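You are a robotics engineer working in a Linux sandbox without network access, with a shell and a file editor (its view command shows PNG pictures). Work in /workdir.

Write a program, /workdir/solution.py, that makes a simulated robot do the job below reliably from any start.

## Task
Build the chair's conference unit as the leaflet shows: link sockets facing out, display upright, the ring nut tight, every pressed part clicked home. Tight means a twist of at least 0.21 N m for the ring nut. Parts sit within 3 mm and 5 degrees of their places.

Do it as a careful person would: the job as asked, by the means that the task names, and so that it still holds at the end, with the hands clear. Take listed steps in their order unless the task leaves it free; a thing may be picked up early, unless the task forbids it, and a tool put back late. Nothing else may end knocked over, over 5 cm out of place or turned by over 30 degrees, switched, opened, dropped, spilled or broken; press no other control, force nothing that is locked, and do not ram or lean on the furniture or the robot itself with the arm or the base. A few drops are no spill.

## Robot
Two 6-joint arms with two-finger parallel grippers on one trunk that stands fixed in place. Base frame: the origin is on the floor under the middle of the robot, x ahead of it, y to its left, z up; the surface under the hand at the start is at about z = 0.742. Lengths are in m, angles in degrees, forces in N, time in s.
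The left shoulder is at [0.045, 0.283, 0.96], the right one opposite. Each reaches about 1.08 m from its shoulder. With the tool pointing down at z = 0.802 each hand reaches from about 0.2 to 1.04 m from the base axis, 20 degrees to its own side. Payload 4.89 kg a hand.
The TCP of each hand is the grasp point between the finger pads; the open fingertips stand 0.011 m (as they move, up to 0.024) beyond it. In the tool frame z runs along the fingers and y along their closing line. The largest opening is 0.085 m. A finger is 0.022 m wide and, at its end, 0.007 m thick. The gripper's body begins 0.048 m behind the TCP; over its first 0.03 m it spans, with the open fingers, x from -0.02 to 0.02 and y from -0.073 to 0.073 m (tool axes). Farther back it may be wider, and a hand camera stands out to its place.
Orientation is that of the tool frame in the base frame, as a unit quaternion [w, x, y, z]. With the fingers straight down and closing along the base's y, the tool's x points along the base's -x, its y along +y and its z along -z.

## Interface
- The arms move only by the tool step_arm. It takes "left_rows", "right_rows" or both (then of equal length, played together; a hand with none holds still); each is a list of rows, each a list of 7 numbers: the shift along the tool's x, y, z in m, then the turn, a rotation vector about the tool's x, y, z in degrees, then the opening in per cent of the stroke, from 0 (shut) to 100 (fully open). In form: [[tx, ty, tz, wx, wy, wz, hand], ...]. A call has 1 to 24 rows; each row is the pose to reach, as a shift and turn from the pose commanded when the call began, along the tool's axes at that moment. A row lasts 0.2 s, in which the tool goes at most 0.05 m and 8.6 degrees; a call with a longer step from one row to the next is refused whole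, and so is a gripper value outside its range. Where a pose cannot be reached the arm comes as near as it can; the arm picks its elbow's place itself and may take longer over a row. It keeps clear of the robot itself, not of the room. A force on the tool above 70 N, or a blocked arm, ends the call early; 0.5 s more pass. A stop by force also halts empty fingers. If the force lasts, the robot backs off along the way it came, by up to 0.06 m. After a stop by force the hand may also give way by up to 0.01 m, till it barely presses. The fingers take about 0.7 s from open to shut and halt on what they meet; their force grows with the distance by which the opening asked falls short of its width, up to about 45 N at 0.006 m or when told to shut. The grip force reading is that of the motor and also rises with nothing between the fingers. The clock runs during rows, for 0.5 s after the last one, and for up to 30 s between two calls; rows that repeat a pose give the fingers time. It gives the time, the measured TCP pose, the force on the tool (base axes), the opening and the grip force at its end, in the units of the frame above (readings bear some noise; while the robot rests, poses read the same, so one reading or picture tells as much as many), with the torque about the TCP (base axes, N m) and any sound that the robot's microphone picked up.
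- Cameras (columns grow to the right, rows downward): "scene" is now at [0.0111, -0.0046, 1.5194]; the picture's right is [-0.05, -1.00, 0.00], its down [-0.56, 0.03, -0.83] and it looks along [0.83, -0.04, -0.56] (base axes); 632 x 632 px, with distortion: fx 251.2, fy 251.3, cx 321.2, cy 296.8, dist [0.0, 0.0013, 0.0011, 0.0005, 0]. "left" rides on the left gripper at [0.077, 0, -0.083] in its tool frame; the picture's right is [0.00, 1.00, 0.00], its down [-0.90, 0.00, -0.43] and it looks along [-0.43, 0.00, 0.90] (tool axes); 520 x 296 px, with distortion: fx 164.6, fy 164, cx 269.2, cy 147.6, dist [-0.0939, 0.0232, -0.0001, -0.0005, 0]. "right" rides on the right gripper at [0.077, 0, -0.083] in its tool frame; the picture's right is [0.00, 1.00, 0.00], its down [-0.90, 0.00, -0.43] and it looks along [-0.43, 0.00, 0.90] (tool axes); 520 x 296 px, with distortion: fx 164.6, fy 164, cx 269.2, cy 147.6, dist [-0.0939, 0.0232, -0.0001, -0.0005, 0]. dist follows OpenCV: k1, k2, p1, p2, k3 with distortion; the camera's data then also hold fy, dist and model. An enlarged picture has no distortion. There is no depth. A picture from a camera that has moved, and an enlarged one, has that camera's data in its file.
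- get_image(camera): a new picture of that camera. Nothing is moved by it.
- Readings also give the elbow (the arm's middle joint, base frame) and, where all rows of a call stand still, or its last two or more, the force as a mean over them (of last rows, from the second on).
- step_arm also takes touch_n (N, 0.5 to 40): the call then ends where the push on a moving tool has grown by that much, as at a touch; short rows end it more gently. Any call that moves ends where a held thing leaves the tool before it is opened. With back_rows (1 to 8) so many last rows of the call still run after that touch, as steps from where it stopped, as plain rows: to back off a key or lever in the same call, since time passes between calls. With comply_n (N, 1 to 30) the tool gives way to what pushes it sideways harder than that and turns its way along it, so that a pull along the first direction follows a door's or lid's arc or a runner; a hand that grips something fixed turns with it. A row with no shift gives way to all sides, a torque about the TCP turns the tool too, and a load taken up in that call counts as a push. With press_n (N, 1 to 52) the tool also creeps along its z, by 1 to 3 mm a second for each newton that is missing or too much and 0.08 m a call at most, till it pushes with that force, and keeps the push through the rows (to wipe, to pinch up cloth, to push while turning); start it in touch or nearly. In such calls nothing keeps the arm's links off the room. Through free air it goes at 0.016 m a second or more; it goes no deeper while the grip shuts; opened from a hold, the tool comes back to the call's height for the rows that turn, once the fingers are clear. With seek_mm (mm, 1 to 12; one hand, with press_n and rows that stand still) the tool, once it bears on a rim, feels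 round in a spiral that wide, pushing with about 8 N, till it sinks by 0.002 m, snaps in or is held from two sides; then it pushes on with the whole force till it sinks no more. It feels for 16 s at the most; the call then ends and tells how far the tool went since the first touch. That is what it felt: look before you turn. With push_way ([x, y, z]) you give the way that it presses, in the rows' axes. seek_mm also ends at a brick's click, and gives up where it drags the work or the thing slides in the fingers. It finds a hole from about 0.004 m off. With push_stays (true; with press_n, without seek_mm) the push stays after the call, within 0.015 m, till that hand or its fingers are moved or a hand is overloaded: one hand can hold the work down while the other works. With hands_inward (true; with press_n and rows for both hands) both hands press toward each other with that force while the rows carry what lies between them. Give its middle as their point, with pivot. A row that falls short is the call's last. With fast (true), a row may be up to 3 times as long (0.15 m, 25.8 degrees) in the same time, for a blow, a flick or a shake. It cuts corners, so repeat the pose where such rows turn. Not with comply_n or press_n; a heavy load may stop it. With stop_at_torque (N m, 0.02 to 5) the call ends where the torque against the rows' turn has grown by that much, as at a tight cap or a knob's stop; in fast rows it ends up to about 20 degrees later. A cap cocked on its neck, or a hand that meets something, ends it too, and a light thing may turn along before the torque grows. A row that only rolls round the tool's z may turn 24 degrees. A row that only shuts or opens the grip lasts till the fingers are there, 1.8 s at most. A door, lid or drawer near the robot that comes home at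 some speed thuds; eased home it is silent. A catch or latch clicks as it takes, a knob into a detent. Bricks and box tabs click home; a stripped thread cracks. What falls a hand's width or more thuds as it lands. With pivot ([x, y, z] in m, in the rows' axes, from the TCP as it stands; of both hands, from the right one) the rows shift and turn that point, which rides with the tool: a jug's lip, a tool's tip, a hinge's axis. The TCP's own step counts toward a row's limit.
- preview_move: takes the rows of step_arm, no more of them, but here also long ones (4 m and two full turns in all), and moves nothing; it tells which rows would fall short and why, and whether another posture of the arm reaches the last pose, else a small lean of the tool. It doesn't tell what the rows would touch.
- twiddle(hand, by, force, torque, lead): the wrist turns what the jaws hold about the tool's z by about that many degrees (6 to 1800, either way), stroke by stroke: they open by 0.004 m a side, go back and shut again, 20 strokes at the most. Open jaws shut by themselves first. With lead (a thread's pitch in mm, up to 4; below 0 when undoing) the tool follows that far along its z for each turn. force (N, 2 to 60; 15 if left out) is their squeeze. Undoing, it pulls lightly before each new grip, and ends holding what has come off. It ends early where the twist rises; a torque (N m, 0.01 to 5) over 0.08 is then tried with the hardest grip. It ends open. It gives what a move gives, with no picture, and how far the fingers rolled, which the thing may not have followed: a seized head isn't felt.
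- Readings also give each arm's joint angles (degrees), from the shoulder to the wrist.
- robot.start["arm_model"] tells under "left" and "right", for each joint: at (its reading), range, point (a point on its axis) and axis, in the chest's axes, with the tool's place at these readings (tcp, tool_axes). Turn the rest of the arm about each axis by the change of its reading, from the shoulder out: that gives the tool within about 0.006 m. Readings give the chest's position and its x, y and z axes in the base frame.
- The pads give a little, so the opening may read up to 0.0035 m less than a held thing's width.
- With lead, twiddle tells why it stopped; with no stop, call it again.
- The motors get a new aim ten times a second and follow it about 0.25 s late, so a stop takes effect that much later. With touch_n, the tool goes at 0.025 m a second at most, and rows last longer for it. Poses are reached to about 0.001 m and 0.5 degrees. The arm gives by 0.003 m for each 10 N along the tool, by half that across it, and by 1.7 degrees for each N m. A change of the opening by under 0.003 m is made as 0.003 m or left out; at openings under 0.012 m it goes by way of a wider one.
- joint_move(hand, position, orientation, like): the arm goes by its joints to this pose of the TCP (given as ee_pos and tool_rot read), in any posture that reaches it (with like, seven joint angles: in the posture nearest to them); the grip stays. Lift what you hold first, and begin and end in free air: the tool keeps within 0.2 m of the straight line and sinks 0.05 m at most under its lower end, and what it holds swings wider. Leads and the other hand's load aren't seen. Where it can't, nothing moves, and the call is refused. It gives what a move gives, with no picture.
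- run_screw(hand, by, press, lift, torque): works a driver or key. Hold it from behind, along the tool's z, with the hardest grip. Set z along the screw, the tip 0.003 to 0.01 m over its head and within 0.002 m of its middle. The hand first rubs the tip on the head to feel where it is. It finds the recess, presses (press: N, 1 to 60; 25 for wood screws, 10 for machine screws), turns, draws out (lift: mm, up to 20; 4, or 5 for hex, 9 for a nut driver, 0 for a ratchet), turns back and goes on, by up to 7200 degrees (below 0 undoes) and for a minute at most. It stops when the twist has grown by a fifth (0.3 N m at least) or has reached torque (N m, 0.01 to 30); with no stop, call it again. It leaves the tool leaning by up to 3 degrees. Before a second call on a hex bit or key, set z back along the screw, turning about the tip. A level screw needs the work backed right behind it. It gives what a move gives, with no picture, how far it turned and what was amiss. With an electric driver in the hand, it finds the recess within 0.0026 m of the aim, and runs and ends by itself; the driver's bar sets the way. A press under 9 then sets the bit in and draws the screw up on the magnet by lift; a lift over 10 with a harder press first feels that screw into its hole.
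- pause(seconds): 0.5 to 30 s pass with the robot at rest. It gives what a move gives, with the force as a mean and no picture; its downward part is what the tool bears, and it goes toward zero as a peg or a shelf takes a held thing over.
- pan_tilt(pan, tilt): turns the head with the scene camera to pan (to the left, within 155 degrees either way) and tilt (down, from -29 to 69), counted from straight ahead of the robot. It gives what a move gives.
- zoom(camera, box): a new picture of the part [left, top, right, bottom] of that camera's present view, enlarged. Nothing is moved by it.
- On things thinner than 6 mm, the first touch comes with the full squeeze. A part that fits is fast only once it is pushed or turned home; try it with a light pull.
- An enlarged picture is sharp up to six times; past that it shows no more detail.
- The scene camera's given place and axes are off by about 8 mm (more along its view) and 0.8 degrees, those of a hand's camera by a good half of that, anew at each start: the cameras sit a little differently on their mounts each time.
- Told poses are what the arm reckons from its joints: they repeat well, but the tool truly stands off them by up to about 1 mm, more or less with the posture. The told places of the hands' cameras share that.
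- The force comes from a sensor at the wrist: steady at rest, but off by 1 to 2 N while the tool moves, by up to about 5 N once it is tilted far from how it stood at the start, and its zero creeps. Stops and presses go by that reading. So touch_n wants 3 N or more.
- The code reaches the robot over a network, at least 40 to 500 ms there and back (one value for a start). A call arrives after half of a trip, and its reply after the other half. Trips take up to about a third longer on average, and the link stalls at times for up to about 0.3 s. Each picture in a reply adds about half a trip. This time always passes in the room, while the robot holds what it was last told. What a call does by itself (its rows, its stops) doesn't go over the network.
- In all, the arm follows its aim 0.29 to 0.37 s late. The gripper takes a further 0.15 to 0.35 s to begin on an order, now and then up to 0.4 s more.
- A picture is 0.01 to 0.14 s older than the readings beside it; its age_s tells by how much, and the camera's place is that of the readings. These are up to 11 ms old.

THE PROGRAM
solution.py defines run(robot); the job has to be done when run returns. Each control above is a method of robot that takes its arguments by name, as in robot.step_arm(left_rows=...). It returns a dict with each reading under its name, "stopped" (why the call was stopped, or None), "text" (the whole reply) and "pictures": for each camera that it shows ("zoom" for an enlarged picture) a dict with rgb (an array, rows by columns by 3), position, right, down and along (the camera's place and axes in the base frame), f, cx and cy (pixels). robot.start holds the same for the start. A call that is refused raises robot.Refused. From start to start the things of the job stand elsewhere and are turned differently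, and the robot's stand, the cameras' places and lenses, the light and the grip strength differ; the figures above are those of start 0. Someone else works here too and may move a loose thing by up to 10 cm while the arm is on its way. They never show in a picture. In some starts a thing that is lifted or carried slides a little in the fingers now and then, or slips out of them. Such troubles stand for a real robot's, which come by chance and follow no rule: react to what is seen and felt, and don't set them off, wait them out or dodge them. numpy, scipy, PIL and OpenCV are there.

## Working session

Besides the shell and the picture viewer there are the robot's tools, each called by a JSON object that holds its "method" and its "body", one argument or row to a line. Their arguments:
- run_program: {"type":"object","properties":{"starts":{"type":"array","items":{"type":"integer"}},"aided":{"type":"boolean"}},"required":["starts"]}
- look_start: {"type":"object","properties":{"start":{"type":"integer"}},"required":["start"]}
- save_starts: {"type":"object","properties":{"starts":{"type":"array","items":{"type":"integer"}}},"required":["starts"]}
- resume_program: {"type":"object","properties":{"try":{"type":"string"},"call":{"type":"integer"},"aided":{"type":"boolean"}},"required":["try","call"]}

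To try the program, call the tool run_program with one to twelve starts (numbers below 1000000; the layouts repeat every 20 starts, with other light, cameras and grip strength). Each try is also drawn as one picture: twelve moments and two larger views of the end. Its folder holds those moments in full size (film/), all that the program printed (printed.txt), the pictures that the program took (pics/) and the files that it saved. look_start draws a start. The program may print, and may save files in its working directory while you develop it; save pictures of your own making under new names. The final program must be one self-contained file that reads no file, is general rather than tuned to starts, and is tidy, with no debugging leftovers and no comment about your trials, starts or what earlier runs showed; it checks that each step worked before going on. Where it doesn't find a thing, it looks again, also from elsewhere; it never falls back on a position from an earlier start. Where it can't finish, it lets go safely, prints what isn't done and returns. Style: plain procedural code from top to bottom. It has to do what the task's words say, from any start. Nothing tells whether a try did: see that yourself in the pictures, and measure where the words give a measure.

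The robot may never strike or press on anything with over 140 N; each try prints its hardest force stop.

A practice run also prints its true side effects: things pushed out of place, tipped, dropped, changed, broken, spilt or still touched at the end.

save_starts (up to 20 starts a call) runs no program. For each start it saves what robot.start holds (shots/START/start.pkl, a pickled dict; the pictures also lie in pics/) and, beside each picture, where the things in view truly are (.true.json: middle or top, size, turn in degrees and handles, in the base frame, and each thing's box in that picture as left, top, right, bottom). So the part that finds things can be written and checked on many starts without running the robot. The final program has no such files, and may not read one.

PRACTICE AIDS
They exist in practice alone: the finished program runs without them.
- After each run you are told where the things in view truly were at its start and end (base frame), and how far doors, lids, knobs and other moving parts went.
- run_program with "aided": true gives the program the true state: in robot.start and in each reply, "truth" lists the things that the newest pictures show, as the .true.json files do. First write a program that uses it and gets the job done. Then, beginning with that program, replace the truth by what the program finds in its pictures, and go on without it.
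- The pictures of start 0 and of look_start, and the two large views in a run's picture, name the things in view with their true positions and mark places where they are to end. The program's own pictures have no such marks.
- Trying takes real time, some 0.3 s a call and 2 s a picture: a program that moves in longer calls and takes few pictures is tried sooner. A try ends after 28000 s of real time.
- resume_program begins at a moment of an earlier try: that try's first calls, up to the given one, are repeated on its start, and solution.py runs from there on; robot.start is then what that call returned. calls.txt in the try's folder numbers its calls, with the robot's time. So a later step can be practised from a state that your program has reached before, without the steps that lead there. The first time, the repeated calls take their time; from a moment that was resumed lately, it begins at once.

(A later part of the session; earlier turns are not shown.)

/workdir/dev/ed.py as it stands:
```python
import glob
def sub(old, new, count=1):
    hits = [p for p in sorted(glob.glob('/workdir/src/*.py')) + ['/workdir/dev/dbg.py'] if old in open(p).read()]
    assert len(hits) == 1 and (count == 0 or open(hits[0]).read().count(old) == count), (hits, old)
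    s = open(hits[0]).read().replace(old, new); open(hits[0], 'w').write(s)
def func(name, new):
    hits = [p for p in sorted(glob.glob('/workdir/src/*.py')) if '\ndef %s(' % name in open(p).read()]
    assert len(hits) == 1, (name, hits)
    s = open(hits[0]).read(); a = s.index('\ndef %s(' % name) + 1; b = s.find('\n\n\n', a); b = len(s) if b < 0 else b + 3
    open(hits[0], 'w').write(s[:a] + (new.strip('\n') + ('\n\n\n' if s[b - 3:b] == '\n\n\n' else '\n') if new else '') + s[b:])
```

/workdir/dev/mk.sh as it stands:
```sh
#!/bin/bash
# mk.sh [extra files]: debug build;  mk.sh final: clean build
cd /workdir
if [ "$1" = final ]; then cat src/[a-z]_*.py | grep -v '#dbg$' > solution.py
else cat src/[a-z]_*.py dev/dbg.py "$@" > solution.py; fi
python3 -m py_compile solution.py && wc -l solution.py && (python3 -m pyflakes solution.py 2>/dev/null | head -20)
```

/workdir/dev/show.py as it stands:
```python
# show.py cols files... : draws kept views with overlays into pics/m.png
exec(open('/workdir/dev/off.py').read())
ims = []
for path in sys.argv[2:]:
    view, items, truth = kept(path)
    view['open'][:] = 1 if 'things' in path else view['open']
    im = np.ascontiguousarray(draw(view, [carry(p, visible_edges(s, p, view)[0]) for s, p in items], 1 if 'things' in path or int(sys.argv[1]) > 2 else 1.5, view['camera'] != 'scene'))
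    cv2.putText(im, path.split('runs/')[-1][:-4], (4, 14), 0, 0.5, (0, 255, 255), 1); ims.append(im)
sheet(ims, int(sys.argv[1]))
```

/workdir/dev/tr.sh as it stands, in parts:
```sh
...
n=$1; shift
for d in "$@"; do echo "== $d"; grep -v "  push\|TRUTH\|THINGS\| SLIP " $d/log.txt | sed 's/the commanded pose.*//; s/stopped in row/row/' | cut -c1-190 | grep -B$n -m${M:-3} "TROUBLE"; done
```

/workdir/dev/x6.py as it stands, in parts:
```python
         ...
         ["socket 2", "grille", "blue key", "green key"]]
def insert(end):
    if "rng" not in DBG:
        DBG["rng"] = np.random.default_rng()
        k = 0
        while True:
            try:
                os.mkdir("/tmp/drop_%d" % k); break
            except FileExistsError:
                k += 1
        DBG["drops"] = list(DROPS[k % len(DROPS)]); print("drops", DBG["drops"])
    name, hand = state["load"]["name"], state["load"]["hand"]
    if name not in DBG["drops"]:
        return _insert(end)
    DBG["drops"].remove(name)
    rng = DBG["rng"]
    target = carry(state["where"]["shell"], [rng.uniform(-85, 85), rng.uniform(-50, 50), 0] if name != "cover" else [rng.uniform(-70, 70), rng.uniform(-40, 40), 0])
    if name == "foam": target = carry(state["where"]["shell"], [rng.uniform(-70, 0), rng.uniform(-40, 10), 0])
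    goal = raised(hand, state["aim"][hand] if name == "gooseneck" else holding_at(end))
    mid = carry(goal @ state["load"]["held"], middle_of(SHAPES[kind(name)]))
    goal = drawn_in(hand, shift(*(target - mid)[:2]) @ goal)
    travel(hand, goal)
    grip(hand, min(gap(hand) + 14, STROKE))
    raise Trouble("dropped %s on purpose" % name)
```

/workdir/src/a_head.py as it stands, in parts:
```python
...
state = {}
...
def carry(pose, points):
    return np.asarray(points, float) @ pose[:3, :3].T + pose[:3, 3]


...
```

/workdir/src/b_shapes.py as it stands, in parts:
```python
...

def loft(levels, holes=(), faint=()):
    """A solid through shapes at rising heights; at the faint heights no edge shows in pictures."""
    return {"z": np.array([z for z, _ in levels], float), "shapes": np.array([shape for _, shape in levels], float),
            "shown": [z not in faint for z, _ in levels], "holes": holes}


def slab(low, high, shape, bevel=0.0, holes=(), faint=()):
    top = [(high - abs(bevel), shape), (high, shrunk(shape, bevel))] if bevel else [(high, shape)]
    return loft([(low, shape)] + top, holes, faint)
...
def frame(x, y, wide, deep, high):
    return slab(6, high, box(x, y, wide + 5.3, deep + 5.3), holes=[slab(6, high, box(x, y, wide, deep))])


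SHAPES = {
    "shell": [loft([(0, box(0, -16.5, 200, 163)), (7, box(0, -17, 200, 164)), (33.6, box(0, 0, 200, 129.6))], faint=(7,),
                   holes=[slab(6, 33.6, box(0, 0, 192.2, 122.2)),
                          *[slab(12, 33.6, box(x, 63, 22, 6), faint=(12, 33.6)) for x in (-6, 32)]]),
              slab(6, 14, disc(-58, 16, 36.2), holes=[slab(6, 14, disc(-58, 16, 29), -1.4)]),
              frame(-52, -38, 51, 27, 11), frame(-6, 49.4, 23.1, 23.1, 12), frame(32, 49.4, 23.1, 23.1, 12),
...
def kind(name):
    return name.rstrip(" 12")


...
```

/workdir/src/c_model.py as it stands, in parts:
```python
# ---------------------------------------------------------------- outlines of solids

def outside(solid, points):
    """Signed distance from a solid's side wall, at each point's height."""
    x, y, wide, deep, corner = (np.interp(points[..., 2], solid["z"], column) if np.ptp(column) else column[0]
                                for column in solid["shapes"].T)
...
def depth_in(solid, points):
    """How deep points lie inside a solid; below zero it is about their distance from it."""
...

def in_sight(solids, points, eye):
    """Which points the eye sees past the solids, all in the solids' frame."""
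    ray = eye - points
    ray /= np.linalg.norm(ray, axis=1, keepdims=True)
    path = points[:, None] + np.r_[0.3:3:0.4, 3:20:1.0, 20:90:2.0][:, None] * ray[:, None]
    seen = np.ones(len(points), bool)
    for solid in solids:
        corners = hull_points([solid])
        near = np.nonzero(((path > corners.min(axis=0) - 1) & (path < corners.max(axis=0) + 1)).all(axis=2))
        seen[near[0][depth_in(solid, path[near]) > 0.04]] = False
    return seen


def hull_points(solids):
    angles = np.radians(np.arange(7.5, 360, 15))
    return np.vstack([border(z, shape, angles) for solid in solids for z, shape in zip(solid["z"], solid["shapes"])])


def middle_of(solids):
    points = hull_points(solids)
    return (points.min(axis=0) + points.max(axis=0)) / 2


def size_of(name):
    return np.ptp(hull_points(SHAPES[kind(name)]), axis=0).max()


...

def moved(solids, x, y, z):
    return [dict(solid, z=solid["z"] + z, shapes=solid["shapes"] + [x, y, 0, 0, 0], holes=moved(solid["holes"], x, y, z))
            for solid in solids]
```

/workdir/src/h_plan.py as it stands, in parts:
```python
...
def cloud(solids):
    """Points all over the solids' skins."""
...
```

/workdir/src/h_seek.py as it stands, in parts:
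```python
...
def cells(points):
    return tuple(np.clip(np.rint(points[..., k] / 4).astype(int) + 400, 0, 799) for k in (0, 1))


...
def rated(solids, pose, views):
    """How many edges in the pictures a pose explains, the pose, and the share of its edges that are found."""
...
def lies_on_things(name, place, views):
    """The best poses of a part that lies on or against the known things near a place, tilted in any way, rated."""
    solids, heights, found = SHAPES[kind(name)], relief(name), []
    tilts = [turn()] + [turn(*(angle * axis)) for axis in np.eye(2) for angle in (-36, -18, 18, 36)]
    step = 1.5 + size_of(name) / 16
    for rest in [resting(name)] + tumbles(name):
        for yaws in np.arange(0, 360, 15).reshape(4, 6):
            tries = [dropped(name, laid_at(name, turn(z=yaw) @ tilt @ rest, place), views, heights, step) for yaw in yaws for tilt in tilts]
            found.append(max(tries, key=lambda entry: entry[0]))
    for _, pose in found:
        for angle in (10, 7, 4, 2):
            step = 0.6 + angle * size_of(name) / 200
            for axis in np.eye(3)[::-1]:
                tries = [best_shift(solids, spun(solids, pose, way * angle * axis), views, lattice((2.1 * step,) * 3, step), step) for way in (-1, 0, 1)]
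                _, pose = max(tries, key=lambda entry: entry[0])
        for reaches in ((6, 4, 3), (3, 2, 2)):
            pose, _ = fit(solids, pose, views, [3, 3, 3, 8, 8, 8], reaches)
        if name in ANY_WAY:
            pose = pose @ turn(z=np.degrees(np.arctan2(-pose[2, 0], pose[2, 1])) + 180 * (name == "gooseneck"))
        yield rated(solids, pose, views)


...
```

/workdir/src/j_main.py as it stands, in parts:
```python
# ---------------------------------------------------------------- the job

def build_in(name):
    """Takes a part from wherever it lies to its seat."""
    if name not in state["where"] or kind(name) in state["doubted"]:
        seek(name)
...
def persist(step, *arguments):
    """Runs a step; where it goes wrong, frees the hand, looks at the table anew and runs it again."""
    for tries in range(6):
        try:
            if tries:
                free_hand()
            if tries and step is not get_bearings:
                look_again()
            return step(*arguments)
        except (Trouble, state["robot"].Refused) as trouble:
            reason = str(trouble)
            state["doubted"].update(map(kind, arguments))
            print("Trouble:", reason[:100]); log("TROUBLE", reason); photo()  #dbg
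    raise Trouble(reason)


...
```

```bash
cat /tmp/bash_jobs.1000/9495d06631a8/stdout | cut -c1-170; cat /tmp/bash_jobs.1000/9495d06631a8/stderr | tail
```

```text
    lies [(179, 769, 0.7, 46), (1, 748, 0.67, 35), (179, 769, 0.66, 31), (88, 758, 0.67, 27)]
021_start20:230 socket 1 place off [-10.8   -5.43  -2.47] err [-1.09 -0.18  0.62] lean 179 180 share 0.70 153 s
    lies [(0, 743, 0.83, 102), (180, 763, 0.76, 71), (0, 743, 0.61, 34), (180, 763, 0.58, 25)]
021_start20:362 socket 2 place off [ 0.55 -0.28  0.29] err [ 0.16 -0.08  0.79] lean 0 0 share 0.83 29 s
    lies [(0, 743, 0.2, -367), (0, 743, 0.18, -388)]
021_start20:458 cover place off [ 60.38  68.29 -33.86] err [ 55.57  55.5  -30.08] lean 0 4 share 0.20 76 s
    lies [(0, 743, 0.91, 152), (0, 743, 0.91, 152), (65, 754, 0.25, -94), (65, 754, 0.26, -97)]
021_start25:77 driver place off [ 2.38 -0.54  0.16] err [0.06 0.19 1.  ] lean 0 0 share 0.91 11 s
    lies [(1, 749, 0.79, 48), (0, 750, 0.75, 41), (179, 770, 0.76, 38), (179, 770, 0.61, 18)]
021_start25:181 socket 2 place off [-13.56 -11.38  -2.74] err [0.66 0.26 1.42] lean 1 0 share 0.79 161 s
    lies [(11, 786, 0.94, 186), (11, 786, 0.94, 186), (10, 786, 0.91, 172), (10, 786, 0.91, 172)]
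021_start25:338 grille place off [-14.92  12.65  -1.21] err [0.47 0.43 1.16] lean 11 11 share 0.94 97 s
    lies [(25, 754, 0.9, 64), (26, 754, 0.88, 63), (0, 742, 0.17, -95), (0, 742, 0.17, -95)]
021_start26:85 driver place off [-24.84 -25.86 -11.8 ] err [-0.37  0.21  0.54] lean 25 25 share 0.90 89 s

   ncalls  tottime  percall  cumtime  percall filename:lineno(function)
    513/1    0.026    0.000  619.199  619.199 {built-in method builtins.exec}
        1    0.003    0.003  619.199  619.199 dev/t29.py:1(<module>)
        7    0.001    0.000  613.074   87.582 <string>:1318(lie_of)
    14414    0.104    0.000  570.914    0.040 {built-in method builtins.sum}
    28425    2.885    0.000  567.938    0.020 <string>:587(visible_edges)
     8542    0.077    0.000  561.615    0.066 <string>:635(best_shift)
    34168    0.087    0.000  561.326    0.016 <string>:637(<genexpr>)
    25626   11.088    0.000  561.239    0.022 <string>:613(edge_scores)
   440118  142.128    0.000  519.179    0.001 <string>:270(in_sight)
       81    0.068    0.001  475.388    5.869 <string>:1296(lies_on_things)
     4104    1.393    0.000  279.260    0.068 <string>:1286(dropped)
 26638927  151.572    0.000  151.572    0.000 {method 'reduce' of 'numpy.ufunc' objects}
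       63    0.002    0.000  137.565    2.184 <string>:1276(lies_on_table)
  1482597    6.390    0.000  131.799    0.000 <string>:283(hull_points)
      112    0.002    0.000  125.750    1.123 <string>:781(settle_on_table)
  3991506   33.881    0.000  124.878    0.000 <string>:221(border)
  1455129    0.711    0.000  122.074    0.000 {method 'all' of 'numpy.ndarray' objects}
      112    0.013    0.000  118.024    1.054 <string>:641(sweep)
  1530203    8.850    0.000   92.639    0.000 <string>:212(depth_in)
  2145472   26.171    0.000   83.789    0.000 <string>:203(outside)
```

```bash
cd /workdir && cat > /tmp/e.py <<'EOF'
exec(open('/workdir/dev/ed.py').read())
func('in_sight', '''
def in_sight(solids, points, eye):
    """Which points the eye sees past the solids, all in the solids' frame."""
    rays = eye - points
    rays /= np.linalg.norm(rays, axis=1, keepdims=True)
    seen = np.ones(len(points), bool)
    crossings = (np.array([solid["bounds"] for solid in solids])[:, :, None] - points) / (rays + 1e-9)
    enters = np.maximum(np.minimum(crossings[:, 0], crossings[:, 1]).max(axis=2), SIGHT_STEPS[0])
    leaves = np.maximum(crossings[:, 0], crossings[:, 1]).min(axis=2)
    for k in np.flatnonzero((enters < leaves).any(axis=1)):
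        i, j = np.nonzero((enters[k, :, None] <= SIGHT_STEPS) & (SIGHT_STEPS < leaves[k, :, None]) & seen[:, None])
        seen[i[depth_in(solids[k], points[i] + SIGHT_STEPS[j, None] * rays[i]) > 0.04]] = False
    return seen
''')
sub('''# ---------------------------------------------------------------- outlines of solids
''', '''# ---------------------------------------------------------------- outlines of solids

SIGHT_STEPS = np.r_[0.3:3:0.4, 3:20:1.0, 20:90:2.0]

''')
func('loft', '''
def loft(levels, holes=(), faint=()):
    """A solid through shapes at rising heights; at the faint heights no edge shows in pictures."""
    corners = [(x + side * wide / 2, y + side * deep / 2, z) for z, (x, y, wide, deep, _) in levels for side in (-1, 1)]
    return {"z": np.array([z for z, _ in levels], float), "shapes": np.array([shape for _, shape in levels], float),
            "bounds": np.array([np.min(corners, axis=0), np.max(corners, axis=0)]),
            "shown": [z not in faint for z, _ in levels], "holes": holes}
''')
func('moved', '''
def moved(solids, x, y, z):
    return [dict(solid, z=solid["z"] + z, shapes=solid["shapes"] + [x, y, 0, 0, 0], bounds=solid["bounds"] + [x, y, z],
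                 holes=moved(solid["holes"], x, y, z)) for solid in solids]
''')
sub('''    points = hull_points(solids)
    return (points.min(axis=0) + points.max(axis=0)) / 2''', '''    corners = np.vstack([solid["bounds"] for solid in solids])
    return (corners.min(axis=0) + corners.max(axis=0)) / 2''')
sub('''    return np.ptp(hull_points(SHAPES[kind(name)]), axis=0).max()''', '''    return np.ptp(np.vstack([solid["bounds"] for solid in SHAPES[kind(name)]]), axis=0).max()''')
sub('''        corners = hull_points([solid])
        axes = [np.linspace(a, b, int(np.clip((b - a) / 3, 3, 30))) for a, b in zip(corners.min(axis=0), corners.max(axis=0))]''',
'''        axes = [np.linspace(low, high, int(np.clip((high - low) / 3, 3, 30))) for low, high in solid["bounds"].T]''')
EOF
python3 /tmp/e.py; cat >> dev/off.py <<'EOF'
_kept = kept
def kept(path):
    v, items, truth = _kept(path)
    for solids, _ in v['screens'] + items:
        for s in solids:
            if 'bounds' not in s: h = hull_points([s]); s['bounds'] = np.array([h.min(0), h.max(0)])
    return v, items, truth
EOF
export OMP_NUM_THREADS=1 OPENBLAS_NUM_THREADS=1; python3 -m cProfile -o /tmp/prof dev/t29.py runs/021_start2{5,6} | cut -c1-170; python3 -c "
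import pstats; pstats.Stats('/tmp/prof').sort_stats('cumtime').print_stats(22)" | tail -22 | grep string | cut -c1-120
```

```text
    lies [(0, 743, 0.91, 152), (0, 743, 0.91, 152), (65, 754, 0.25, -100), (65, 754, 0.23, -104)]
021_start25:77 driver place off [ 2.38 -0.54  0.16] err [0.06 0.19 1.  ] lean 0 0 share 0.91 3 s
    lies [(1, 749, 0.79, 48), (0, 750, 0.75, 41), (179, 770, 0.76, 38), (179, 770, 0.61, 18)]
021_start25:181 socket 2 place off [-13.56 -11.38  -2.74] err [0.66 0.26 1.42] lean 1 0 share 0.79 33 s
    lies [(11, 786, 0.94, 185), (11, 786, 0.93, 183), (11, 786, 0.93, 181), (11, 786, 0.93, 181)]
021_start25:338 grille place off [-14.92  12.65  -1.21] err [0.56 0.38 1.16] lean 11 11 share 0.94 19 s
    lies [(25, 754, 0.91, 67), (25, 754, 0.91, 66), (25, 754, 0.91, 66), (26, 754, 0.88, 62)]
021_start26:85 driver place off [-24.84 -25.86 -11.8 ] err [-0.41  0.22  0.5 ] lean 25 25 share 0.91 19 s
        4    0.001    0.000   72.717   18.179 <string>:1323(lie_of)
     5074    0.038    0.000   62.427    0.012 <string>:641(best_shift)
    20296    0.040    0.000   62.283    0.003 <string>:643(<genexpr>)
    15222    5.614    0.000   62.244    0.004 <string>:619(edge_scores)
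       51    0.037    0.001   59.587    1.168 <string>:1301(lies_on_things)
    16866    1.249    0.000   50.762    0.003 <string>:593(visible_edges)
     2592    0.787    0.000   35.233    0.014 <string>:1291(dropped)
   258036    8.165    0.000   25.790    0.000 <string>:275(in_sight)
    16866    0.493    0.000   20.390    0.001 <string>:265(edges)
       34    0.001    0.000   13.076    0.385 <string>:1281(lies_on_table)
       60    0.001    0.000   11.453    0.191 <string>:787(settle_on_table)
    33825    2.430    0.000   10.786    0.000 <string>:247(flanks)
       60    0.005    0.000   10.392    0.173 <string>:647(sweep)
    90843    0.897    0.000    8.385    0.000 <string>:217(depth_in)
   144145    3.192    0.000    7.487    0.000 <string>:208(outside)
    88015    1.802    0.000    7.408    0.000 <string>:233(rim)
   155438    1.884    0.000    5.630    0.000 <string>:226(border)
```

```bash
cd /workdir && cat > /tmp/e.py <<'EOF'
exec(open('/workdir/dev/ed.py').read())
sub('''        yield rated(solids, pose, views)
''', '''        skin = carry(pose, cloud(solids))
        if (skin[:, 2] - heights[cells(skin)]).min() < 6 and skin[:, 2].min() > state["table"] - 4:
            yield rated(solids, pose, views)
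''')
sub("for tries in range(6):", "for tries in range(TRIES):")
sub('''# ---------------------------------------------------------------- the job
''', '''# ---------------------------------------------------------------- the job

TRIES = 7

''')
EOF
python3 /tmp/e.py; python3 - <<'EOF'
s = open('/workdir/dev/x6.py').read()
a = s.index('DROPS = '); b = s.index('def insert')
s = s[:a] + '''TRIES = 3
DROPS = [["driver", "socket 1", "board", "cover", "nut", "orange key"], ["ballast", "socket 2", "display", "knob", "gooseneck"], ["cover", "red key", "yellow key", "foam"],
         ["nut", "knob", "blue key", "green key", "gooseneck", "foam"], ["board", "display", "grille", "red key", "gooseneck"], ["display", "grille", "blue key", "orange key", "foam"]]
''' + s[b:]
open('/workdir/dev/x6.py', 'w').write(s)
EOF
rm -rf /tmp/drop_*; bash dev/mk.sh dev/x6.py
```

```text
1894 solution.py
```

{"method": "run_program", "body": {
  "starts": [30,31,32,33,35,38],
  "aided": true
}}

```text
start 30: the program ran to its end; ended at 1560 s after 869 calls; force stops 0; side effects: none; picture: runs/022_start30/film.png
truly, at the start (base frame, m): unit shell middle [0.845, -0.029, 0.768], turned -106.0 degrees; steel ballast middle [0.954, -0.119, 0.753], turned -104.0 degrees; main board middle [0.828, 0.191, 0.751], turned -114.0 degrees; link socket block middle [0.866, -0.305, 0.752], turned -96.0 degrees; link socket block middle [0.962, -0.295, 0.752], turned -104.0 degrees; loudspeaker driver middle [0.943, -0.478, 0.757], turned -126.0 degrees; top cover middle [1.014, 0.186, 0.753], turned -106.0 degrees; display module middle [0.92, 0.311, 0.749], turned -109.0 degrees; ring nut middle [0.87, -0.203, 0.747], turned -139.0 degrees; speaker grille middle [0.806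, -0.306, 0.749], turned -98.0 degrees; green vote key middle [0.729, -0.214, 0.748], turned -106.0 degrees; yellow vote key middle [0.825, -0.248, 0.748], turned -105.0 degrees; orange vote key middle [0.864, -0.251, 0.748], turned -68.0 degrees; blue priority key middle [0.646, -0.333, 0.748], turned -77.0 degrees; red talk key middle [0.672, -0.273, 0.748], turned -95.0 degrees; volume knob middle [0.791, -0.367, 0.75], turned -139.0 degrees
truly, at the end (base frame, m): unit shell middle [0.845, -0.03, 0.768], turned -106.0 degrees; steel ballast middle [0.838, 0.025, 0.759], turned -106.0 degrees; main board middle [0.833, -0.068, 0.764], turned -106.0 degrees; link socket block middle [0.901, -0.079, 0.758], turned -106.0 degrees; link socket block middle [0.911, -0.042, 0.758], turned -106.0 degrees; loudspeaker driver middle [0.892, 0.016, 0.763], turned -82.0 degrees; top cover middle [0.86, -0.034, 0.782], turned -106.0 degrees; display module middle [0.853, -0.074, 0.774], turned -106.0 degrees; ring nut middle [0.882, -0.118, 0.789], turned -134.0 degrees; speaker grille middle [0.891, 0.017, 0.787], turned -69.0 degrees; green vote key middle [0.843, 0.054, 0.791], turned -69.0 degrees; yellow vote key middle [0.835, 0.027, 0.79], turned 131.0 degrees; orange vote key middle [0.827, 0.0, 0.79], turned -39.0 degrees; blue priority key middle [0.817, -0.036, 0.791], turned -106.0 degrees; red talk key middle [0.803, -0.084, 0.791], turned -107.0 degrees; volume knob middle [0.906, -0.039, 0.792], turned -125.0 degrees
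drops ['cover', 'red key', 'yellow key', 'foam']
Trouble: dropped cover on purpose
missing ['cover']
Trouble: the cover has slid in the fingers
Trouble: dropped red key on purpose
Trouble: dropped yellow key on purpose
missing ['yellow key']
SLIP yellow key [ 624.6 -181.   800.8]
Trouble: the right arm was stopped: stopped in row 6 (right hand): the held thing left the tool; the commande
SLIP None [ 866.5 -437.9  780.7]
Trouble: dropped foam on purpose
missing ['foam']
The conference unit is built.
t=1560 calls=869 cpu=150

start 31: the program ran to its end; ended at 317 s after 138 calls; force stops 0; side effects: none; picture: runs/022_start31/film.png
truly, at the start (base frame, m): unit shell middle [0.857, 0.104, 0.768], turned -87.0 degrees; steel ballast middle [0.972, -0.098, 0.753], turned -65.0 degrees; main board middle [0.739, 0.313, 0.751], turned -97.0 degrees; link socket block middle [1.008, -0.2, 0.752], turned -47.0 degrees; link socket block middle [0.9, -0.28, 0.752], turned -103.0 degrees; loudspeaker driver middle [0.999, -0.317, 0.757], turned -71.0 degrees; top cover middle [0.972, 0.336, 0.753], turned -92.0 degrees; display module middle [0.852, 0.381, 0.749], turned -113.0 degrees; ring nut middle [0.842, -0.052, 0.747], turned -99.0 degrees; speaker grille middle [0.869, -0.127, 0.749], turned -105.0 degrees; green vote key middle [0.759, -0.128, 0.748], turned -98.0 degrees; yellow vote key middle [0.773, -0.227, 0.748], turned -96.0 degrees; blue priority key middle [0.691, -0.165, 0.748], turned -110.0 degrees; red talk key middle [0.688, -0.316, 0.748], turned -95.0 degrees; volume knob middle [0.723, -0.224, 0.75], turned -82.0 degrees; short gooseneck middle [0.685, 0.097, 0.751], turned 98.0 degrees
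truly, at the end (base frame, m): unit shell middle [0.857, 0.104, 0.768], turned -87.0 degrees; steel ballast middle [0.866, 0.116, 0.761], turned 50.0 degrees; main board middle [0.739, 0.313, 0.751], turned -97.0 degrees; link socket block middle [1.008, -0.2, 0.752], turned -47.0 degrees; link socket block middle [0.9, -0.28, 0.752], turned -103.0 degrees; loudspeaker driver middle [0.886, 0.164, 0.763], turned -37.0 degrees; top cover middle [0.972, 0.336, 0.753], turned -92.0 degrees; display module middle [0.852, 0.381, 0.749], turned -113.0 degrees; ring nut middle [0.842, -0.052, 0.747], turned -99.0 degrees; speaker grille middle [0.869, -0.127, 0.749], turned -105.0 degrees; green vote key middle [0.759, -0.128, 0.748], turned -98.0 degrees; yellow vote key middle [0.773, -0.227, 0.748], turned -96.0 degrees; orange vote key middle [0.77, -0.032, 0.748], turned -74.0 degrees; blue priority key middle [0.691, -0.165, 0.748], turned -110.0 degrees; red talk key middle [0.688, -0.316, 0.748], turned -95.0 degrees; volume knob middle [0.723, -0.224, 0.75], turned -82.0 degrees
drops ['ballast', 'socket 2', 'display', 'knob', 'gooseneck']
Trouble: dropped ballast on purpose
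missing ['ballast']
Trouble: no hand can take the ballast to its seat
missing ['ballast']
Trouble: no hand can take the ballast to its seat
Stopped, because no hand can take the ballast to its seat. Not done: ballast, socket 1, socket 2, board, display, cover, grille, nut, knob, red key, blue key, orange key, yellow key, green key, gooseneck, foam.
t=317 calls=138 cpu=59

start 32: the program ran to its end; ended at 2112 s after 1125 calls; force stops 0; side effects: none; picture: runs/022_start32/film.png
truly, at the start (base frame, m): unit shell middle [0.905, 0.116, 0.768], turned -107.0 degrees; steel ballast middle [0.982, -0.088, 0.753], turned -126.0 degrees; main board middle [0.742, 0.257, 0.751], turned -88.0 degrees; link socket block middle [1.003, -0.158, 0.752], turned -94.0 degrees; link socket block middle [0.94, -0.229, 0.752], turned -116.0 degrees; loudspeaker driver middle [0.927, -0.288, 0.757], turned -113.0 degrees; top cover middle [0.961, 0.393, 0.753], turned -84.0 degrees; display module middle [0.758, 0.452, 0.749], turned -73.0 degrees; ring nut middle [0.917, -0.055, 0.747], turned -102.0 degrees; speaker grille middle [0.875, -0.157, 0.749], turned -89.0 degrees; green vote key middle [0.857, -0.091, 0.748], turned -106.0 degrees; yellow vote key middle [0.768, -0.098, 0.748], turned -105.0 degrees; orange vote key middle [0.842, -0.056, 0.748], turned -97.0 degrees; blue priority key middle [0.798, -0.273, 0.748], turned -83.0 degrees; red talk key middle [0.751, -0.285, 0.748], turned -84.0 degrees; volume knob middle [0.823, -0.229, 0.75], turned -78.0 degrees
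truly, at the end (base frame, m): unit shell middle [0.957, 0.078, 0.768], turned -106.0 degrees; steel ballast middle [0.95, 0.132, 0.759], turned -106.0 degrees; main board middle [0.946, 0.039, 0.764], turned -106.0 degrees; top cover middle [0.973, 0.073, 0.782], turned -106.0 degrees; display module middle [0.966, 0.033, 0.774], turned -106.0 degrees; ring nut middle [0.995, -0.01, 0.789], turned -110.0 degrees; speaker grille middle [1.004, 0.125, 0.787], turned -86.0 degrees; green vote key middle [0.955, 0.162, 0.791], turned -47.0 degrees; yellow vote key middle [0.947, 0.135, 0.79], turned -46.0 degrees; orange vote key middle [0.94, 0.108, 0.79], turned -45.0 degrees; blue priority key middle [0.929, 0.071, 0.79], turned -106.0 degrees; red talk key middle [0.916, 0.023, 0.79], turned -106.0 degrees; volume knob middle [1.019, 0.069, 0.792], turned -48.0 degrees; short gooseneck middle [0.995, -0.01, 0.914], turned -150.0 degrees; foam windshield middle [0.988, 0.059, 0.795], turned 151.0 degrees
Trouble: the views of the shell do not agree
drops ['display', 'grille', 'blue key', 'orange key', 'foam']
Trouble: dropped display on purpose
missing ['display']
Trouble: dropped grille on purpose
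missing ['grille']
Trouble: dropped blue key on purpose
Trouble: dropped orange key on purpose
missing ['orange key']
SLIP None [ 854.7 -341.6  778.5]
Trouble: dropped foam on purpose
missing ['foam']
Trouble: the foam was not found
missing ['foam']
Trouble: the foam was not found
Stopped, because the foam was not found. Not done: foam.
t=2112 calls=1125 cpu=239

start 33: the program ran to its end; ended at 1512 s after 853 calls; force stops 0; side effects: none; picture: runs/022_start33/film.png
truly, at the start (base frame, m): unit shell middle [0.877, 0.046, 0.768], turned -93.0 degrees; steel ballast middle [0.93, -0.147, 0.753], turned -70.0 degrees; main board middle [0.789, 0.246, 0.751], turned -109.0 degrees; link socket block middle [1.011, -0.172, 0.752], turned -102.0 degrees; link socket block middle [0.982, -0.245, 0.752], turned -76.0 degrees; loudspeaker driver middle [0.969, -0.373, 0.757], turned -83.0 degrees; top cover middle [0.966, 0.295, 0.753], turned -112.0 degrees; display module middle [0.775, 0.388, 0.749], turned -115.0 degrees; ring nut middle [0.836, -0.164, 0.747], turned -99.0 degrees; speaker grille middle [0.84, -0.244, 0.749], turned -105.0 degrees; green vote key middle [0.835, -0.12, 0.748], turned -64.0 degrees; yellow vote key middle [0.638, -0.138, 0.748], turned -87.0 degrees; orange vote key middle [0.776, -0.084, 0.748], turned -70.0 degrees; blue priority key middle [0.676, -0.196, 0.748], turned -70.0 degrees; red talk key middle [0.651, -0.305, 0.748], turned -70.0 degrees; volume knob middle [0.871, -0.329, 0.75], turned -90.0 degrees
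truly, at the end (base frame, m): unit shell middle [0.917, -0.002, 0.768], turned -92.0 degrees; steel ballast middle [0.897, 0.05, 0.759], turned -92.0 degrees; main board middle [0.915, -0.042, 0.764], turned -92.0 degrees; link socket block middle [0.985, 0.002, 0.758], turned -92.0 degrees; link socket block middle [0.984, -0.036, 0.758], turned -93.0 degrees; loudspeaker driver middle [0.952, 0.055, 0.763], turned -56.0 degrees; top cover middle [0.933, -0.002, 0.782], turned -92.0 degrees; display module middle [0.936, -0.043, 0.774], turned -92.0 degrees; ring nut middle [0.975, -0.078, 0.789], turned -110.0 degrees; speaker grille middle [0.951, 0.055, 0.787], turned -91.0 degrees; green vote key middle [0.895, 0.079, 0.79], turned -95.0 degrees; yellow vote key middle [0.894, 0.051, 0.791], turned -59.0 degrees; orange vote key middle [0.893, 0.023, 0.791], turned -58.0 degrees; blue priority key middle [0.892, -0.015, 0.791], turned -92.0 degrees; red talk key middle [0.89, -0.065, 0.79], turned -92.0 degrees; volume knob middle [0.979, 0.004, 0.792], turned -62.0 degrees
Trouble: the views of the shell do not agree
drops ['board', 'display', 'grille', 'red key', 'gooseneck']
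Trouble: dropped board on purpose
missing ['board']
Trouble: dropped display on purpose
missing ['display']
Trouble: dropped grille on purpose
missing ['grille']
Trouble: dropped red key on purpose
Trouble: dropped gooseneck on purpose
The conference unit is built.
t=1512 calls=853 cpu=182

start 35: the program ran to its end; ended at 453 s after 237 calls; force stops 0; side effects: none; picture: runs/022_start35/film.png
truly, at the start (base frame, m): unit shell middle [0.865, 0.156, 0.768], turned -91.0 degrees; steel ballast middle [0.939, -0.022, 0.753], turned -48.0 degrees; main board middle [0.662, 0.309, 0.751], turned -82.0 degrees; link socket block middle [0.88, -0.023, 0.752], turned -57.0 degrees; link socket block middle [0.964, -0.081, 0.752], turned -113.0 degrees; loudspeaker driver middle [1.015, -0.187, 0.757], turned -113.0 degrees; top cover middle [0.912, 0.457, 0.753], turned -63.0 degrees; display module middle [0.685, 0.472, 0.749], turned -54.0 degrees; ring nut middle [0.823, -0.001, 0.747], turned -95.0 degrees; speaker grille middle [0.875, -0.093, 0.749], turned -90.0 degrees; green vote key middle [0.817, -0.075, 0.748], turned -66.0 degrees; yellow vote key middle [0.806, -0.142, 0.748], turned -69.0 degrees; orange vote key middle [0.779, 0.014, 0.748], turned -77.0 degrees; blue priority key middle [0.73, -0.156, 0.748], turned -110.0 degrees; red talk key middle [0.67, -0.154, 0.748], turned -96.0 degrees; volume knob middle [0.732, -0.106, 0.75], turned -76.0 degrees
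truly, at the end (base frame, m): unit shell middle [0.865, 0.156, 0.768], turned -91.0 degrees; steel ballast middle [0.939, -0.022, 0.753], turned -48.0 degrees; main board middle [0.662, 0.309, 0.751], turned -82.0 degrees; link socket block middle [0.88, -0.023, 0.752], turned -57.0 degrees; link socket block middle [0.964, -0.081, 0.752], turned -113.0 degrees; loudspeaker driver middle [0.868, 0.203, 0.768], turned 17.0 degrees; top cover middle [0.912, 0.457, 0.753], turned -63.0 degrees; display module middle [0.685, 0.472, 0.749], turned -54.0 degrees; ring nut middle [0.823, -0.001, 0.747], turned -95.0 degrees; speaker grille middle [0.875, -0.093, 0.749], turned -90.0 degrees; green vote key middle [0.817, -0.075, 0.748], turned -66.0 degrees; yellow vote key middle [0.806, -0.142, 0.748], turned -69.0 degrees; orange vote key middle [0.779, 0.014, 0.748], turned -77.0 degrees; blue priority key middle [0.73, -0.156, 0.748], turned -110.0 degrees; red talk key middle [0.67, -0.154, 0.748], turned -96.0 degrees; volume knob middle [0.732, -0.106, 0.75], turned -76.0 degrees
drops ['driver', 'socket 1', 'board', 'cover', 'nut', 'orange key']
Trouble: dropped driver on purpose
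missing ['driver']
Trouble: the driver has slid in the fingers
SLIP driver [897.9 213.4 808.5]
Trouble: the left arm was stopped: stopped in row 6 (left hand): the held thing left the tool; the commanded 
Stopped, because the left arm was stopped: stopped in row 6 (left hand): the held thing left the tool; the commanded pose is now the measured one. Not done: driver, ballast, socket 1, socket 2, board, display, cover, grille, nut, knob, red key, blue key, orange key, yellow key, green key, gooseneck, foam.
t=453 calls=237 cpu=78

start 38: the program ran to its end; ended at 1875 s after 985 calls; force stops 0; side effects: none; picture: runs/022_start38/film.png
truly, at the start (base frame, m): unit shell middle [0.855, 0.229, 0.768], turned -80.0 degrees; steel ballast middle [0.931, 0.064, 0.753], turned -68.0 degrees; main board middle [0.647, 0.422, 0.751], turned -78.0 degrees; link socket block middle [0.975, 0.0, 0.752], turned -31.0 degrees; link socket block middle [0.918, -0.031, 0.752], turned -81.0 degrees; loudspeaker driver middle [0.936, -0.12, 0.757], turned -76.0 degrees; top cover middle [0.834, 0.484, 0.753], turned -93.0 degrees; display module middle [0.667, 0.558, 0.749], turned -91.0 degrees; ring nut middle [0.836, 0.083, 0.747], turned -87.0 degrees; speaker grille middle [0.849, -0.005, 0.749], turned -103.0 degrees; green vote key middle [0.672, 0.077, 0.748], turned -51.0 degrees; yellow vote key middle [0.677, -0.022, 0.748], turned -100.0 degrees; orange vote key middle [0.711, 0.084, 0.748], turned -58.0 degrees; blue priority key middle [0.667, -0.064, 0.748], turned -53.0 degrees; red talk key middle [0.736, -0.196, 0.748], turned -56.0 degrees; volume knob middle [0.835, -0.105, 0.75], turned -61.0 degrees
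truly, at the end (base frame, m): unit shell middle [0.855, 0.229, 0.768], turned -80.0 degrees; steel ballast middle [0.824, 0.275, 0.759], turned -80.0 degrees; main board middle [0.862, 0.189, 0.764], turned -80.0 degrees; link socket block middle [0.927, 0.209, 0.758], turned -80.0 degrees; loudspeaker driver middle [0.876, 0.292, 0.763], turned -21.0 degrees; top cover middle [0.871, 0.232, 0.782], turned -80.0 degrees; display module middle [0.883, 0.193, 0.774], turned -80.0 degrees; ring nut middle [0.928, 0.167, 0.789], turned -117.0 degrees; speaker grille middle [0.876, 0.292, 0.787], turned -77.0 degrees; green vote key middle [0.816, 0.303, 0.791], turned -26.0 degrees; yellow vote key middle [0.822, 0.275, 0.791], turned -120.0 degrees; orange vote key middle [0.827, 0.248, 0.79], turned -47.0 degrees; blue priority key middle [0.833, 0.21, 0.791], turned -79.0 degrees; red talk key middle [0.843, 0.161, 0.79], turned -80.0 degrees; volume knob middle [0.915, 0.248, 0.792], turned 40.0 degrees; short gooseneck middle [0.91, 0.19, 0.788], turned -26.0 degrees
drops ['nut', 'knob', 'blue key', 'green key', 'gooseneck', 'foam']
Trouble: the socket 2 is not rightly in the fingers
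Trouble: dropped nut on purpose
missing ['nut']
Trouble: dropped knob on purpose
missing ['knob']
Trouble: dropped blue key on purpose
missing ['blue key']
Trouble: the blue key was not found
missing ['blue key']
Trouble: dropped green key on purpose
missing ['green key']
Trouble: dropped gooseneck on purpose
missing ['gooseneck']
Trouble: the gooseneck is not where it was seen
missing ['gooseneck']
Trouble: no hand can take the gooseneck to its seat
Stopped, because no hand can take the gooseneck to its seat. Not done: gooseneck, foam.
t=1875 calls=985 cpu=257
```

```bash
cd /workdir; f() { grep -v "  push\|TRUTH\|THINGS\| SLIP \|ROUND\|trace" runs/022_start$1/log.txt | sed 's/the commanded pose.*//' | grep -A$3 "dropped $2" | cut -c1-5,13-200; }; f 31 ballast 4; f 32 foam 14; f 35 driver 24; f 38 "blue key" 22; f 38 gooseneck 16; export OMP_NUM_THREADS=1 OPENBLAS_NUM_THREADS=1; python3 dev/t28.py $(ls runs/022_start31/v_*lie* | head -1) $(ls runs/022_start38/v_*liegoose* | tail -1)
```

```text
  89 TROUBLE dropped ballast on purpose
  93 off aim [ 3.33 -0.42  1.6   0.    0.    0.13]
 105 strays [(0.5, [866.0, 116.0, 755.0])]
 113 lies [(90, 761, 0.92, 112), (90, 761, 0.91, 110), (90, 755, 0.28, -59), (90, 755, 0.28, -59)]
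 113 INSPECT ballast [865.82 115.57 754.55] [866.16 116.63 761.24] 89.90 0.92 [([0.866, 0.116, 0.761], 90)]
 984 TROUBLE dropped foam on purpose
 988 off aim [-0.3  -0.52 -2.8   0.11 -0.03 -0.2 ]
1001 strays [(0.45, [989.0, 65.0, 790.0])]
1008 lies [(90, 755, 0.0, 0), (90, 755, 0.0, 0), (0, 742, 0.0, -4), (0, 742, 0.0, -4)]
1008 INSPECT foam [988.56  65.47 790.14] [988.56  65.47 754.65] 90.00 0.00 []
1008 strays [(0.46, [1333.0, 686.0, 752.0])]
1008 strays [(0.29, [428.0, 730.0, 751.0]), (0.09, [415.0, 753.0, 750.0]), (0.08, [483.0, 776.0, 751.0])]
1020 lies [(0, 742, 0.11, -80), (0, 742, 0.11, -81), (90, 755, 0.12, -83), (90, 755, 0.11, -109)]
1020 INSPECT foam [428.29 729.74 751.08] [424.04 744.   763.48] 0.03 0.11 []
1024 strays []
1029 strays []
1034 strays []
1037 strays []
1042 strays []
1047 strays []
  61 TROUBLE dropped driver on purpose
  65 off aim [ 0.5   0.06 -3.3   0.02 -0.36  0.13]
  76 off aim [ 2.63  1.59  0.18 -0.23  0.27  0.09]
  78 strays [(0.69, [914.0, 135.0, 756.0])]
  80 off aim [-2.1   0.17 -2.1  -0.03 -0.11 -0.45]
  87 lies [(179, 785, 0.91, 141), (179, 785, 0.91, 141), (179, 785, 0.91, 141), (179, 785, 0.91, 141)]
  87 INSPECT driver [913.77 135.44 755.62] [911.39 136.37 770.15] 179.40 0.91 [([0.911, 0.136, 0.77], 180)]
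  87 TAKE driver left 17 25 25 26.23
  91 shut 45.60 41.10 [-0.41 -0.15 -0.25 -0.03  0.1  -0.15]
 117 lies [(180, 772, 0.95, 257), (180, 772, 0.95, 257), (65, 755, 0.23, -106), (0, 742, 0.2, -107)]
 117 INSPECT driver [660.   -30.   757.65] [660.04 -30.12 757.11] 179.73 0.95 [([0.66, -0.03, 0.757], 180)]
 117 TAKE driver left 2 25 51 9.40
 121 shut 45.10 41.40 [ 0.09 -0.07 -0.42  0.17  0.03 -0.22]
 148 lies [(65, 755, 0.84, 142), (65, 755, 0.34, -68), (0, 742, 0.26, -85), (0, 742, 0.26, -85)]
 148 INSPECT driver [750.   375.   767.84] [755.94 388.15 761.2 ] 65.19 0.84 [([0.756, 0.388, 0.761], 66)]
 148 TAKE driver left 7 20 23 1.62
 152 shut 44.40 41.90 [-0.2  -0.15 -0.05  0.11  0.19 -0.06]
 179 lies [(0, 743, 0.91, 151), (0, 743, 0.91, 151), (65, 755, 0.31, -76), (65, 755, 0.27, -94)]
 179 INSPECT driver [660.   -30.   761.38] [665.93 -33.32 758.12] 0.05 0.91 [([0.666, -0.033, 0.757], 0)]
 179 TAKE driver left 0 0 0 0.00
 181 seen [-0.09  0.46 -0.    0.   -0.   -0.  ] 0.91 T[-0.2 -0.6 -0.4] top -0.9 yaw 0
 184 shut 44.40 41.40 [-0.24 -0.12 -0.53  0.03  0.04  0.1 ]
 185 gripped [ 0.26 -0.24  0.7  -0.09  0.03 -0.  ] 0.82 slide 0.36 0.09 T[-0.2 -0.6 -0.4] top -0.9 yaw 0
 188 in hand [-0.69 -1.26 -1.47  0.31  0.01  0.  ] 0.52 slide 2.07 0.31 T[ 0.  -0.7 -5.1] top -5.7 yaw 0
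 188 TROUBLE the driver has slid in the fingers
 650 TROUBLE dropped blue key on purpose
 663 strays [(0.1, [869.0, 185.0, 790.0])]
 663 strays [(0.15, [503.0, 735.0, 752.0])]
 671 lies [(90, 752, 0.29, -52), (0, 742, 0.29, -54), (0, 742, 0.29, -54), (90, 752, 0.29, -60)]
 671 INSPECT blue key [502.92 735.5  751.95] [488.36 738.07 751.52] 89.97 0.29 [([0.873, 0.183, 0.791], 73)]
 671 strays [(0.14, [481.0, 812.0, 752.0])]
 680 lies [(90, 751, 0.36, -40), (90, 752, 0.3, -55), (90, 755, 0.26, -64), (90, 754, 0.26, -69)]
 680 INSPECT blue key [480.85 812.43 752.25] [488.33 809.12 751.48] 89.90 0.36 [([0.873, 0.183, 0.791], 73)]
 683 strays []
 685 strays []
 687 strays []
 689 strays []
 692 strays []
 695 strays []
 701 lies [(0, 743, 0.0, 0), (0, 743, 0.0, 0), (90, 752, 0.0, 0), (90, 752, 0.0, 0)]
 701 INSPECT blue key [833.6  210.62 791.18] [833.6  210.62 748.54] 0.00 0.00 [([0.873, 0.183, 0.791], 73)]
 701 TROUBLE the blue key was not found
 704 off aim [ 3.84 -1.25 -0.8  -0.19 -0.17 -0.38]
 715 strays [(0.16, [869.0, 187.0, 790.0])]
 721 lies [(73, 791, 0.89, 68), (74, 788, 0.63, 19), (0, 743, 0.0, 0), (0, 743, 0.0, 0)]
 721 INSPECT blue key [869.44 186.69 790.35] [872.82 183.91 792.34] 73.37 0.89 [([0.873, 0.183, 0.791], 73)]
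 721 TAKE blue key left 13 3 20 21.79
 725 shut 24.00 43.60 [-0.18  0.01 -0.27 -0.15  0.04 -0.04]
 941 TROUBLE dropped gooseneck on purpose
 954 strays [(0.77, [891.0, 158.0, 792.0])]
 960 lies [(90, 753, 0.55, 24), (90, 753, 0.54, 16)]
 960 INSPECT gooseneck [891.33 157.53 792.08] [903.36 158.45 752.19] 90.37 0.55 []
 960 TAKE gooseneck left 4 30 60 23.10
 962 seen [-1.88 -0.02  3.57 -0.    0.19  0.  ] 0.34 T-
 962 TROUBLE the gooseneck is not where it was seen
 976 strays [(0.62, [894.0, 162.0, 790.0])]
 982 lies [(91, 753, 0.57, 33), (90, 753, 0.53, 12)]
 982 INSPECT gooseneck [893.59 161.65 790.07] [908.61 168.95 751.7 ] 90.58 0.57 []
 982 TROUBLE no hand can take the gooseneck to its seat
22_start31/v_0113_lieballast.pkl ballast in unit [-19.16 -14.07  18.75  40.43 101.95 102.29] lean 90 90
  grasps 100 [(-0.9, 2.7, 'l', 59, 22, 15), (-0.9, 2.4, 'r', 90, 22, 15), (-0.9, 0.9, 'l', 90, 22, 15), (-1.1, 2.7, 'l', 60, 22, 10)] unreachable [(-0.9, inf, 'r', 59, 22, 15), (-1.1, inf, 'r', 89, 22, 10)]
   no hand can take the ballast to its seat
_start38/v_0982_liegooseneck.pkl gooseneck in unit [-35.68 105.08  10.56 -47.46  96.33 -95.25] lean 91 90
  grasps 5 [(-12.0, 2.9, 'l', 4, 20, 31), (-12.0, 2.7, 'l', 3, 20, 36), (-12.0, 2.6, 'l', 2, 20, 41), (-12.0, 2.5, 'l', 1, 20, 46)] unreachable [(-12.0, inf, 'r', 4, 20, 31), (-12.0, inf, 'r', 3, 20, 36)]
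   no hand can take the gooseneck to its seat
```

```bash
cd /workdir && export OMP_NUM_THREADS=1 OPENBLAS_NUM_THREADS=1; python3 dev/show.py 3 runs/022_start31/v_0113_ins* runs/022_start38/v_0960_ins* runs/022_start38/v_0663_after* runs/022_start32/v_1001_after* runs/022_start32/v_1008_ins*
```

```text
(no output)
```

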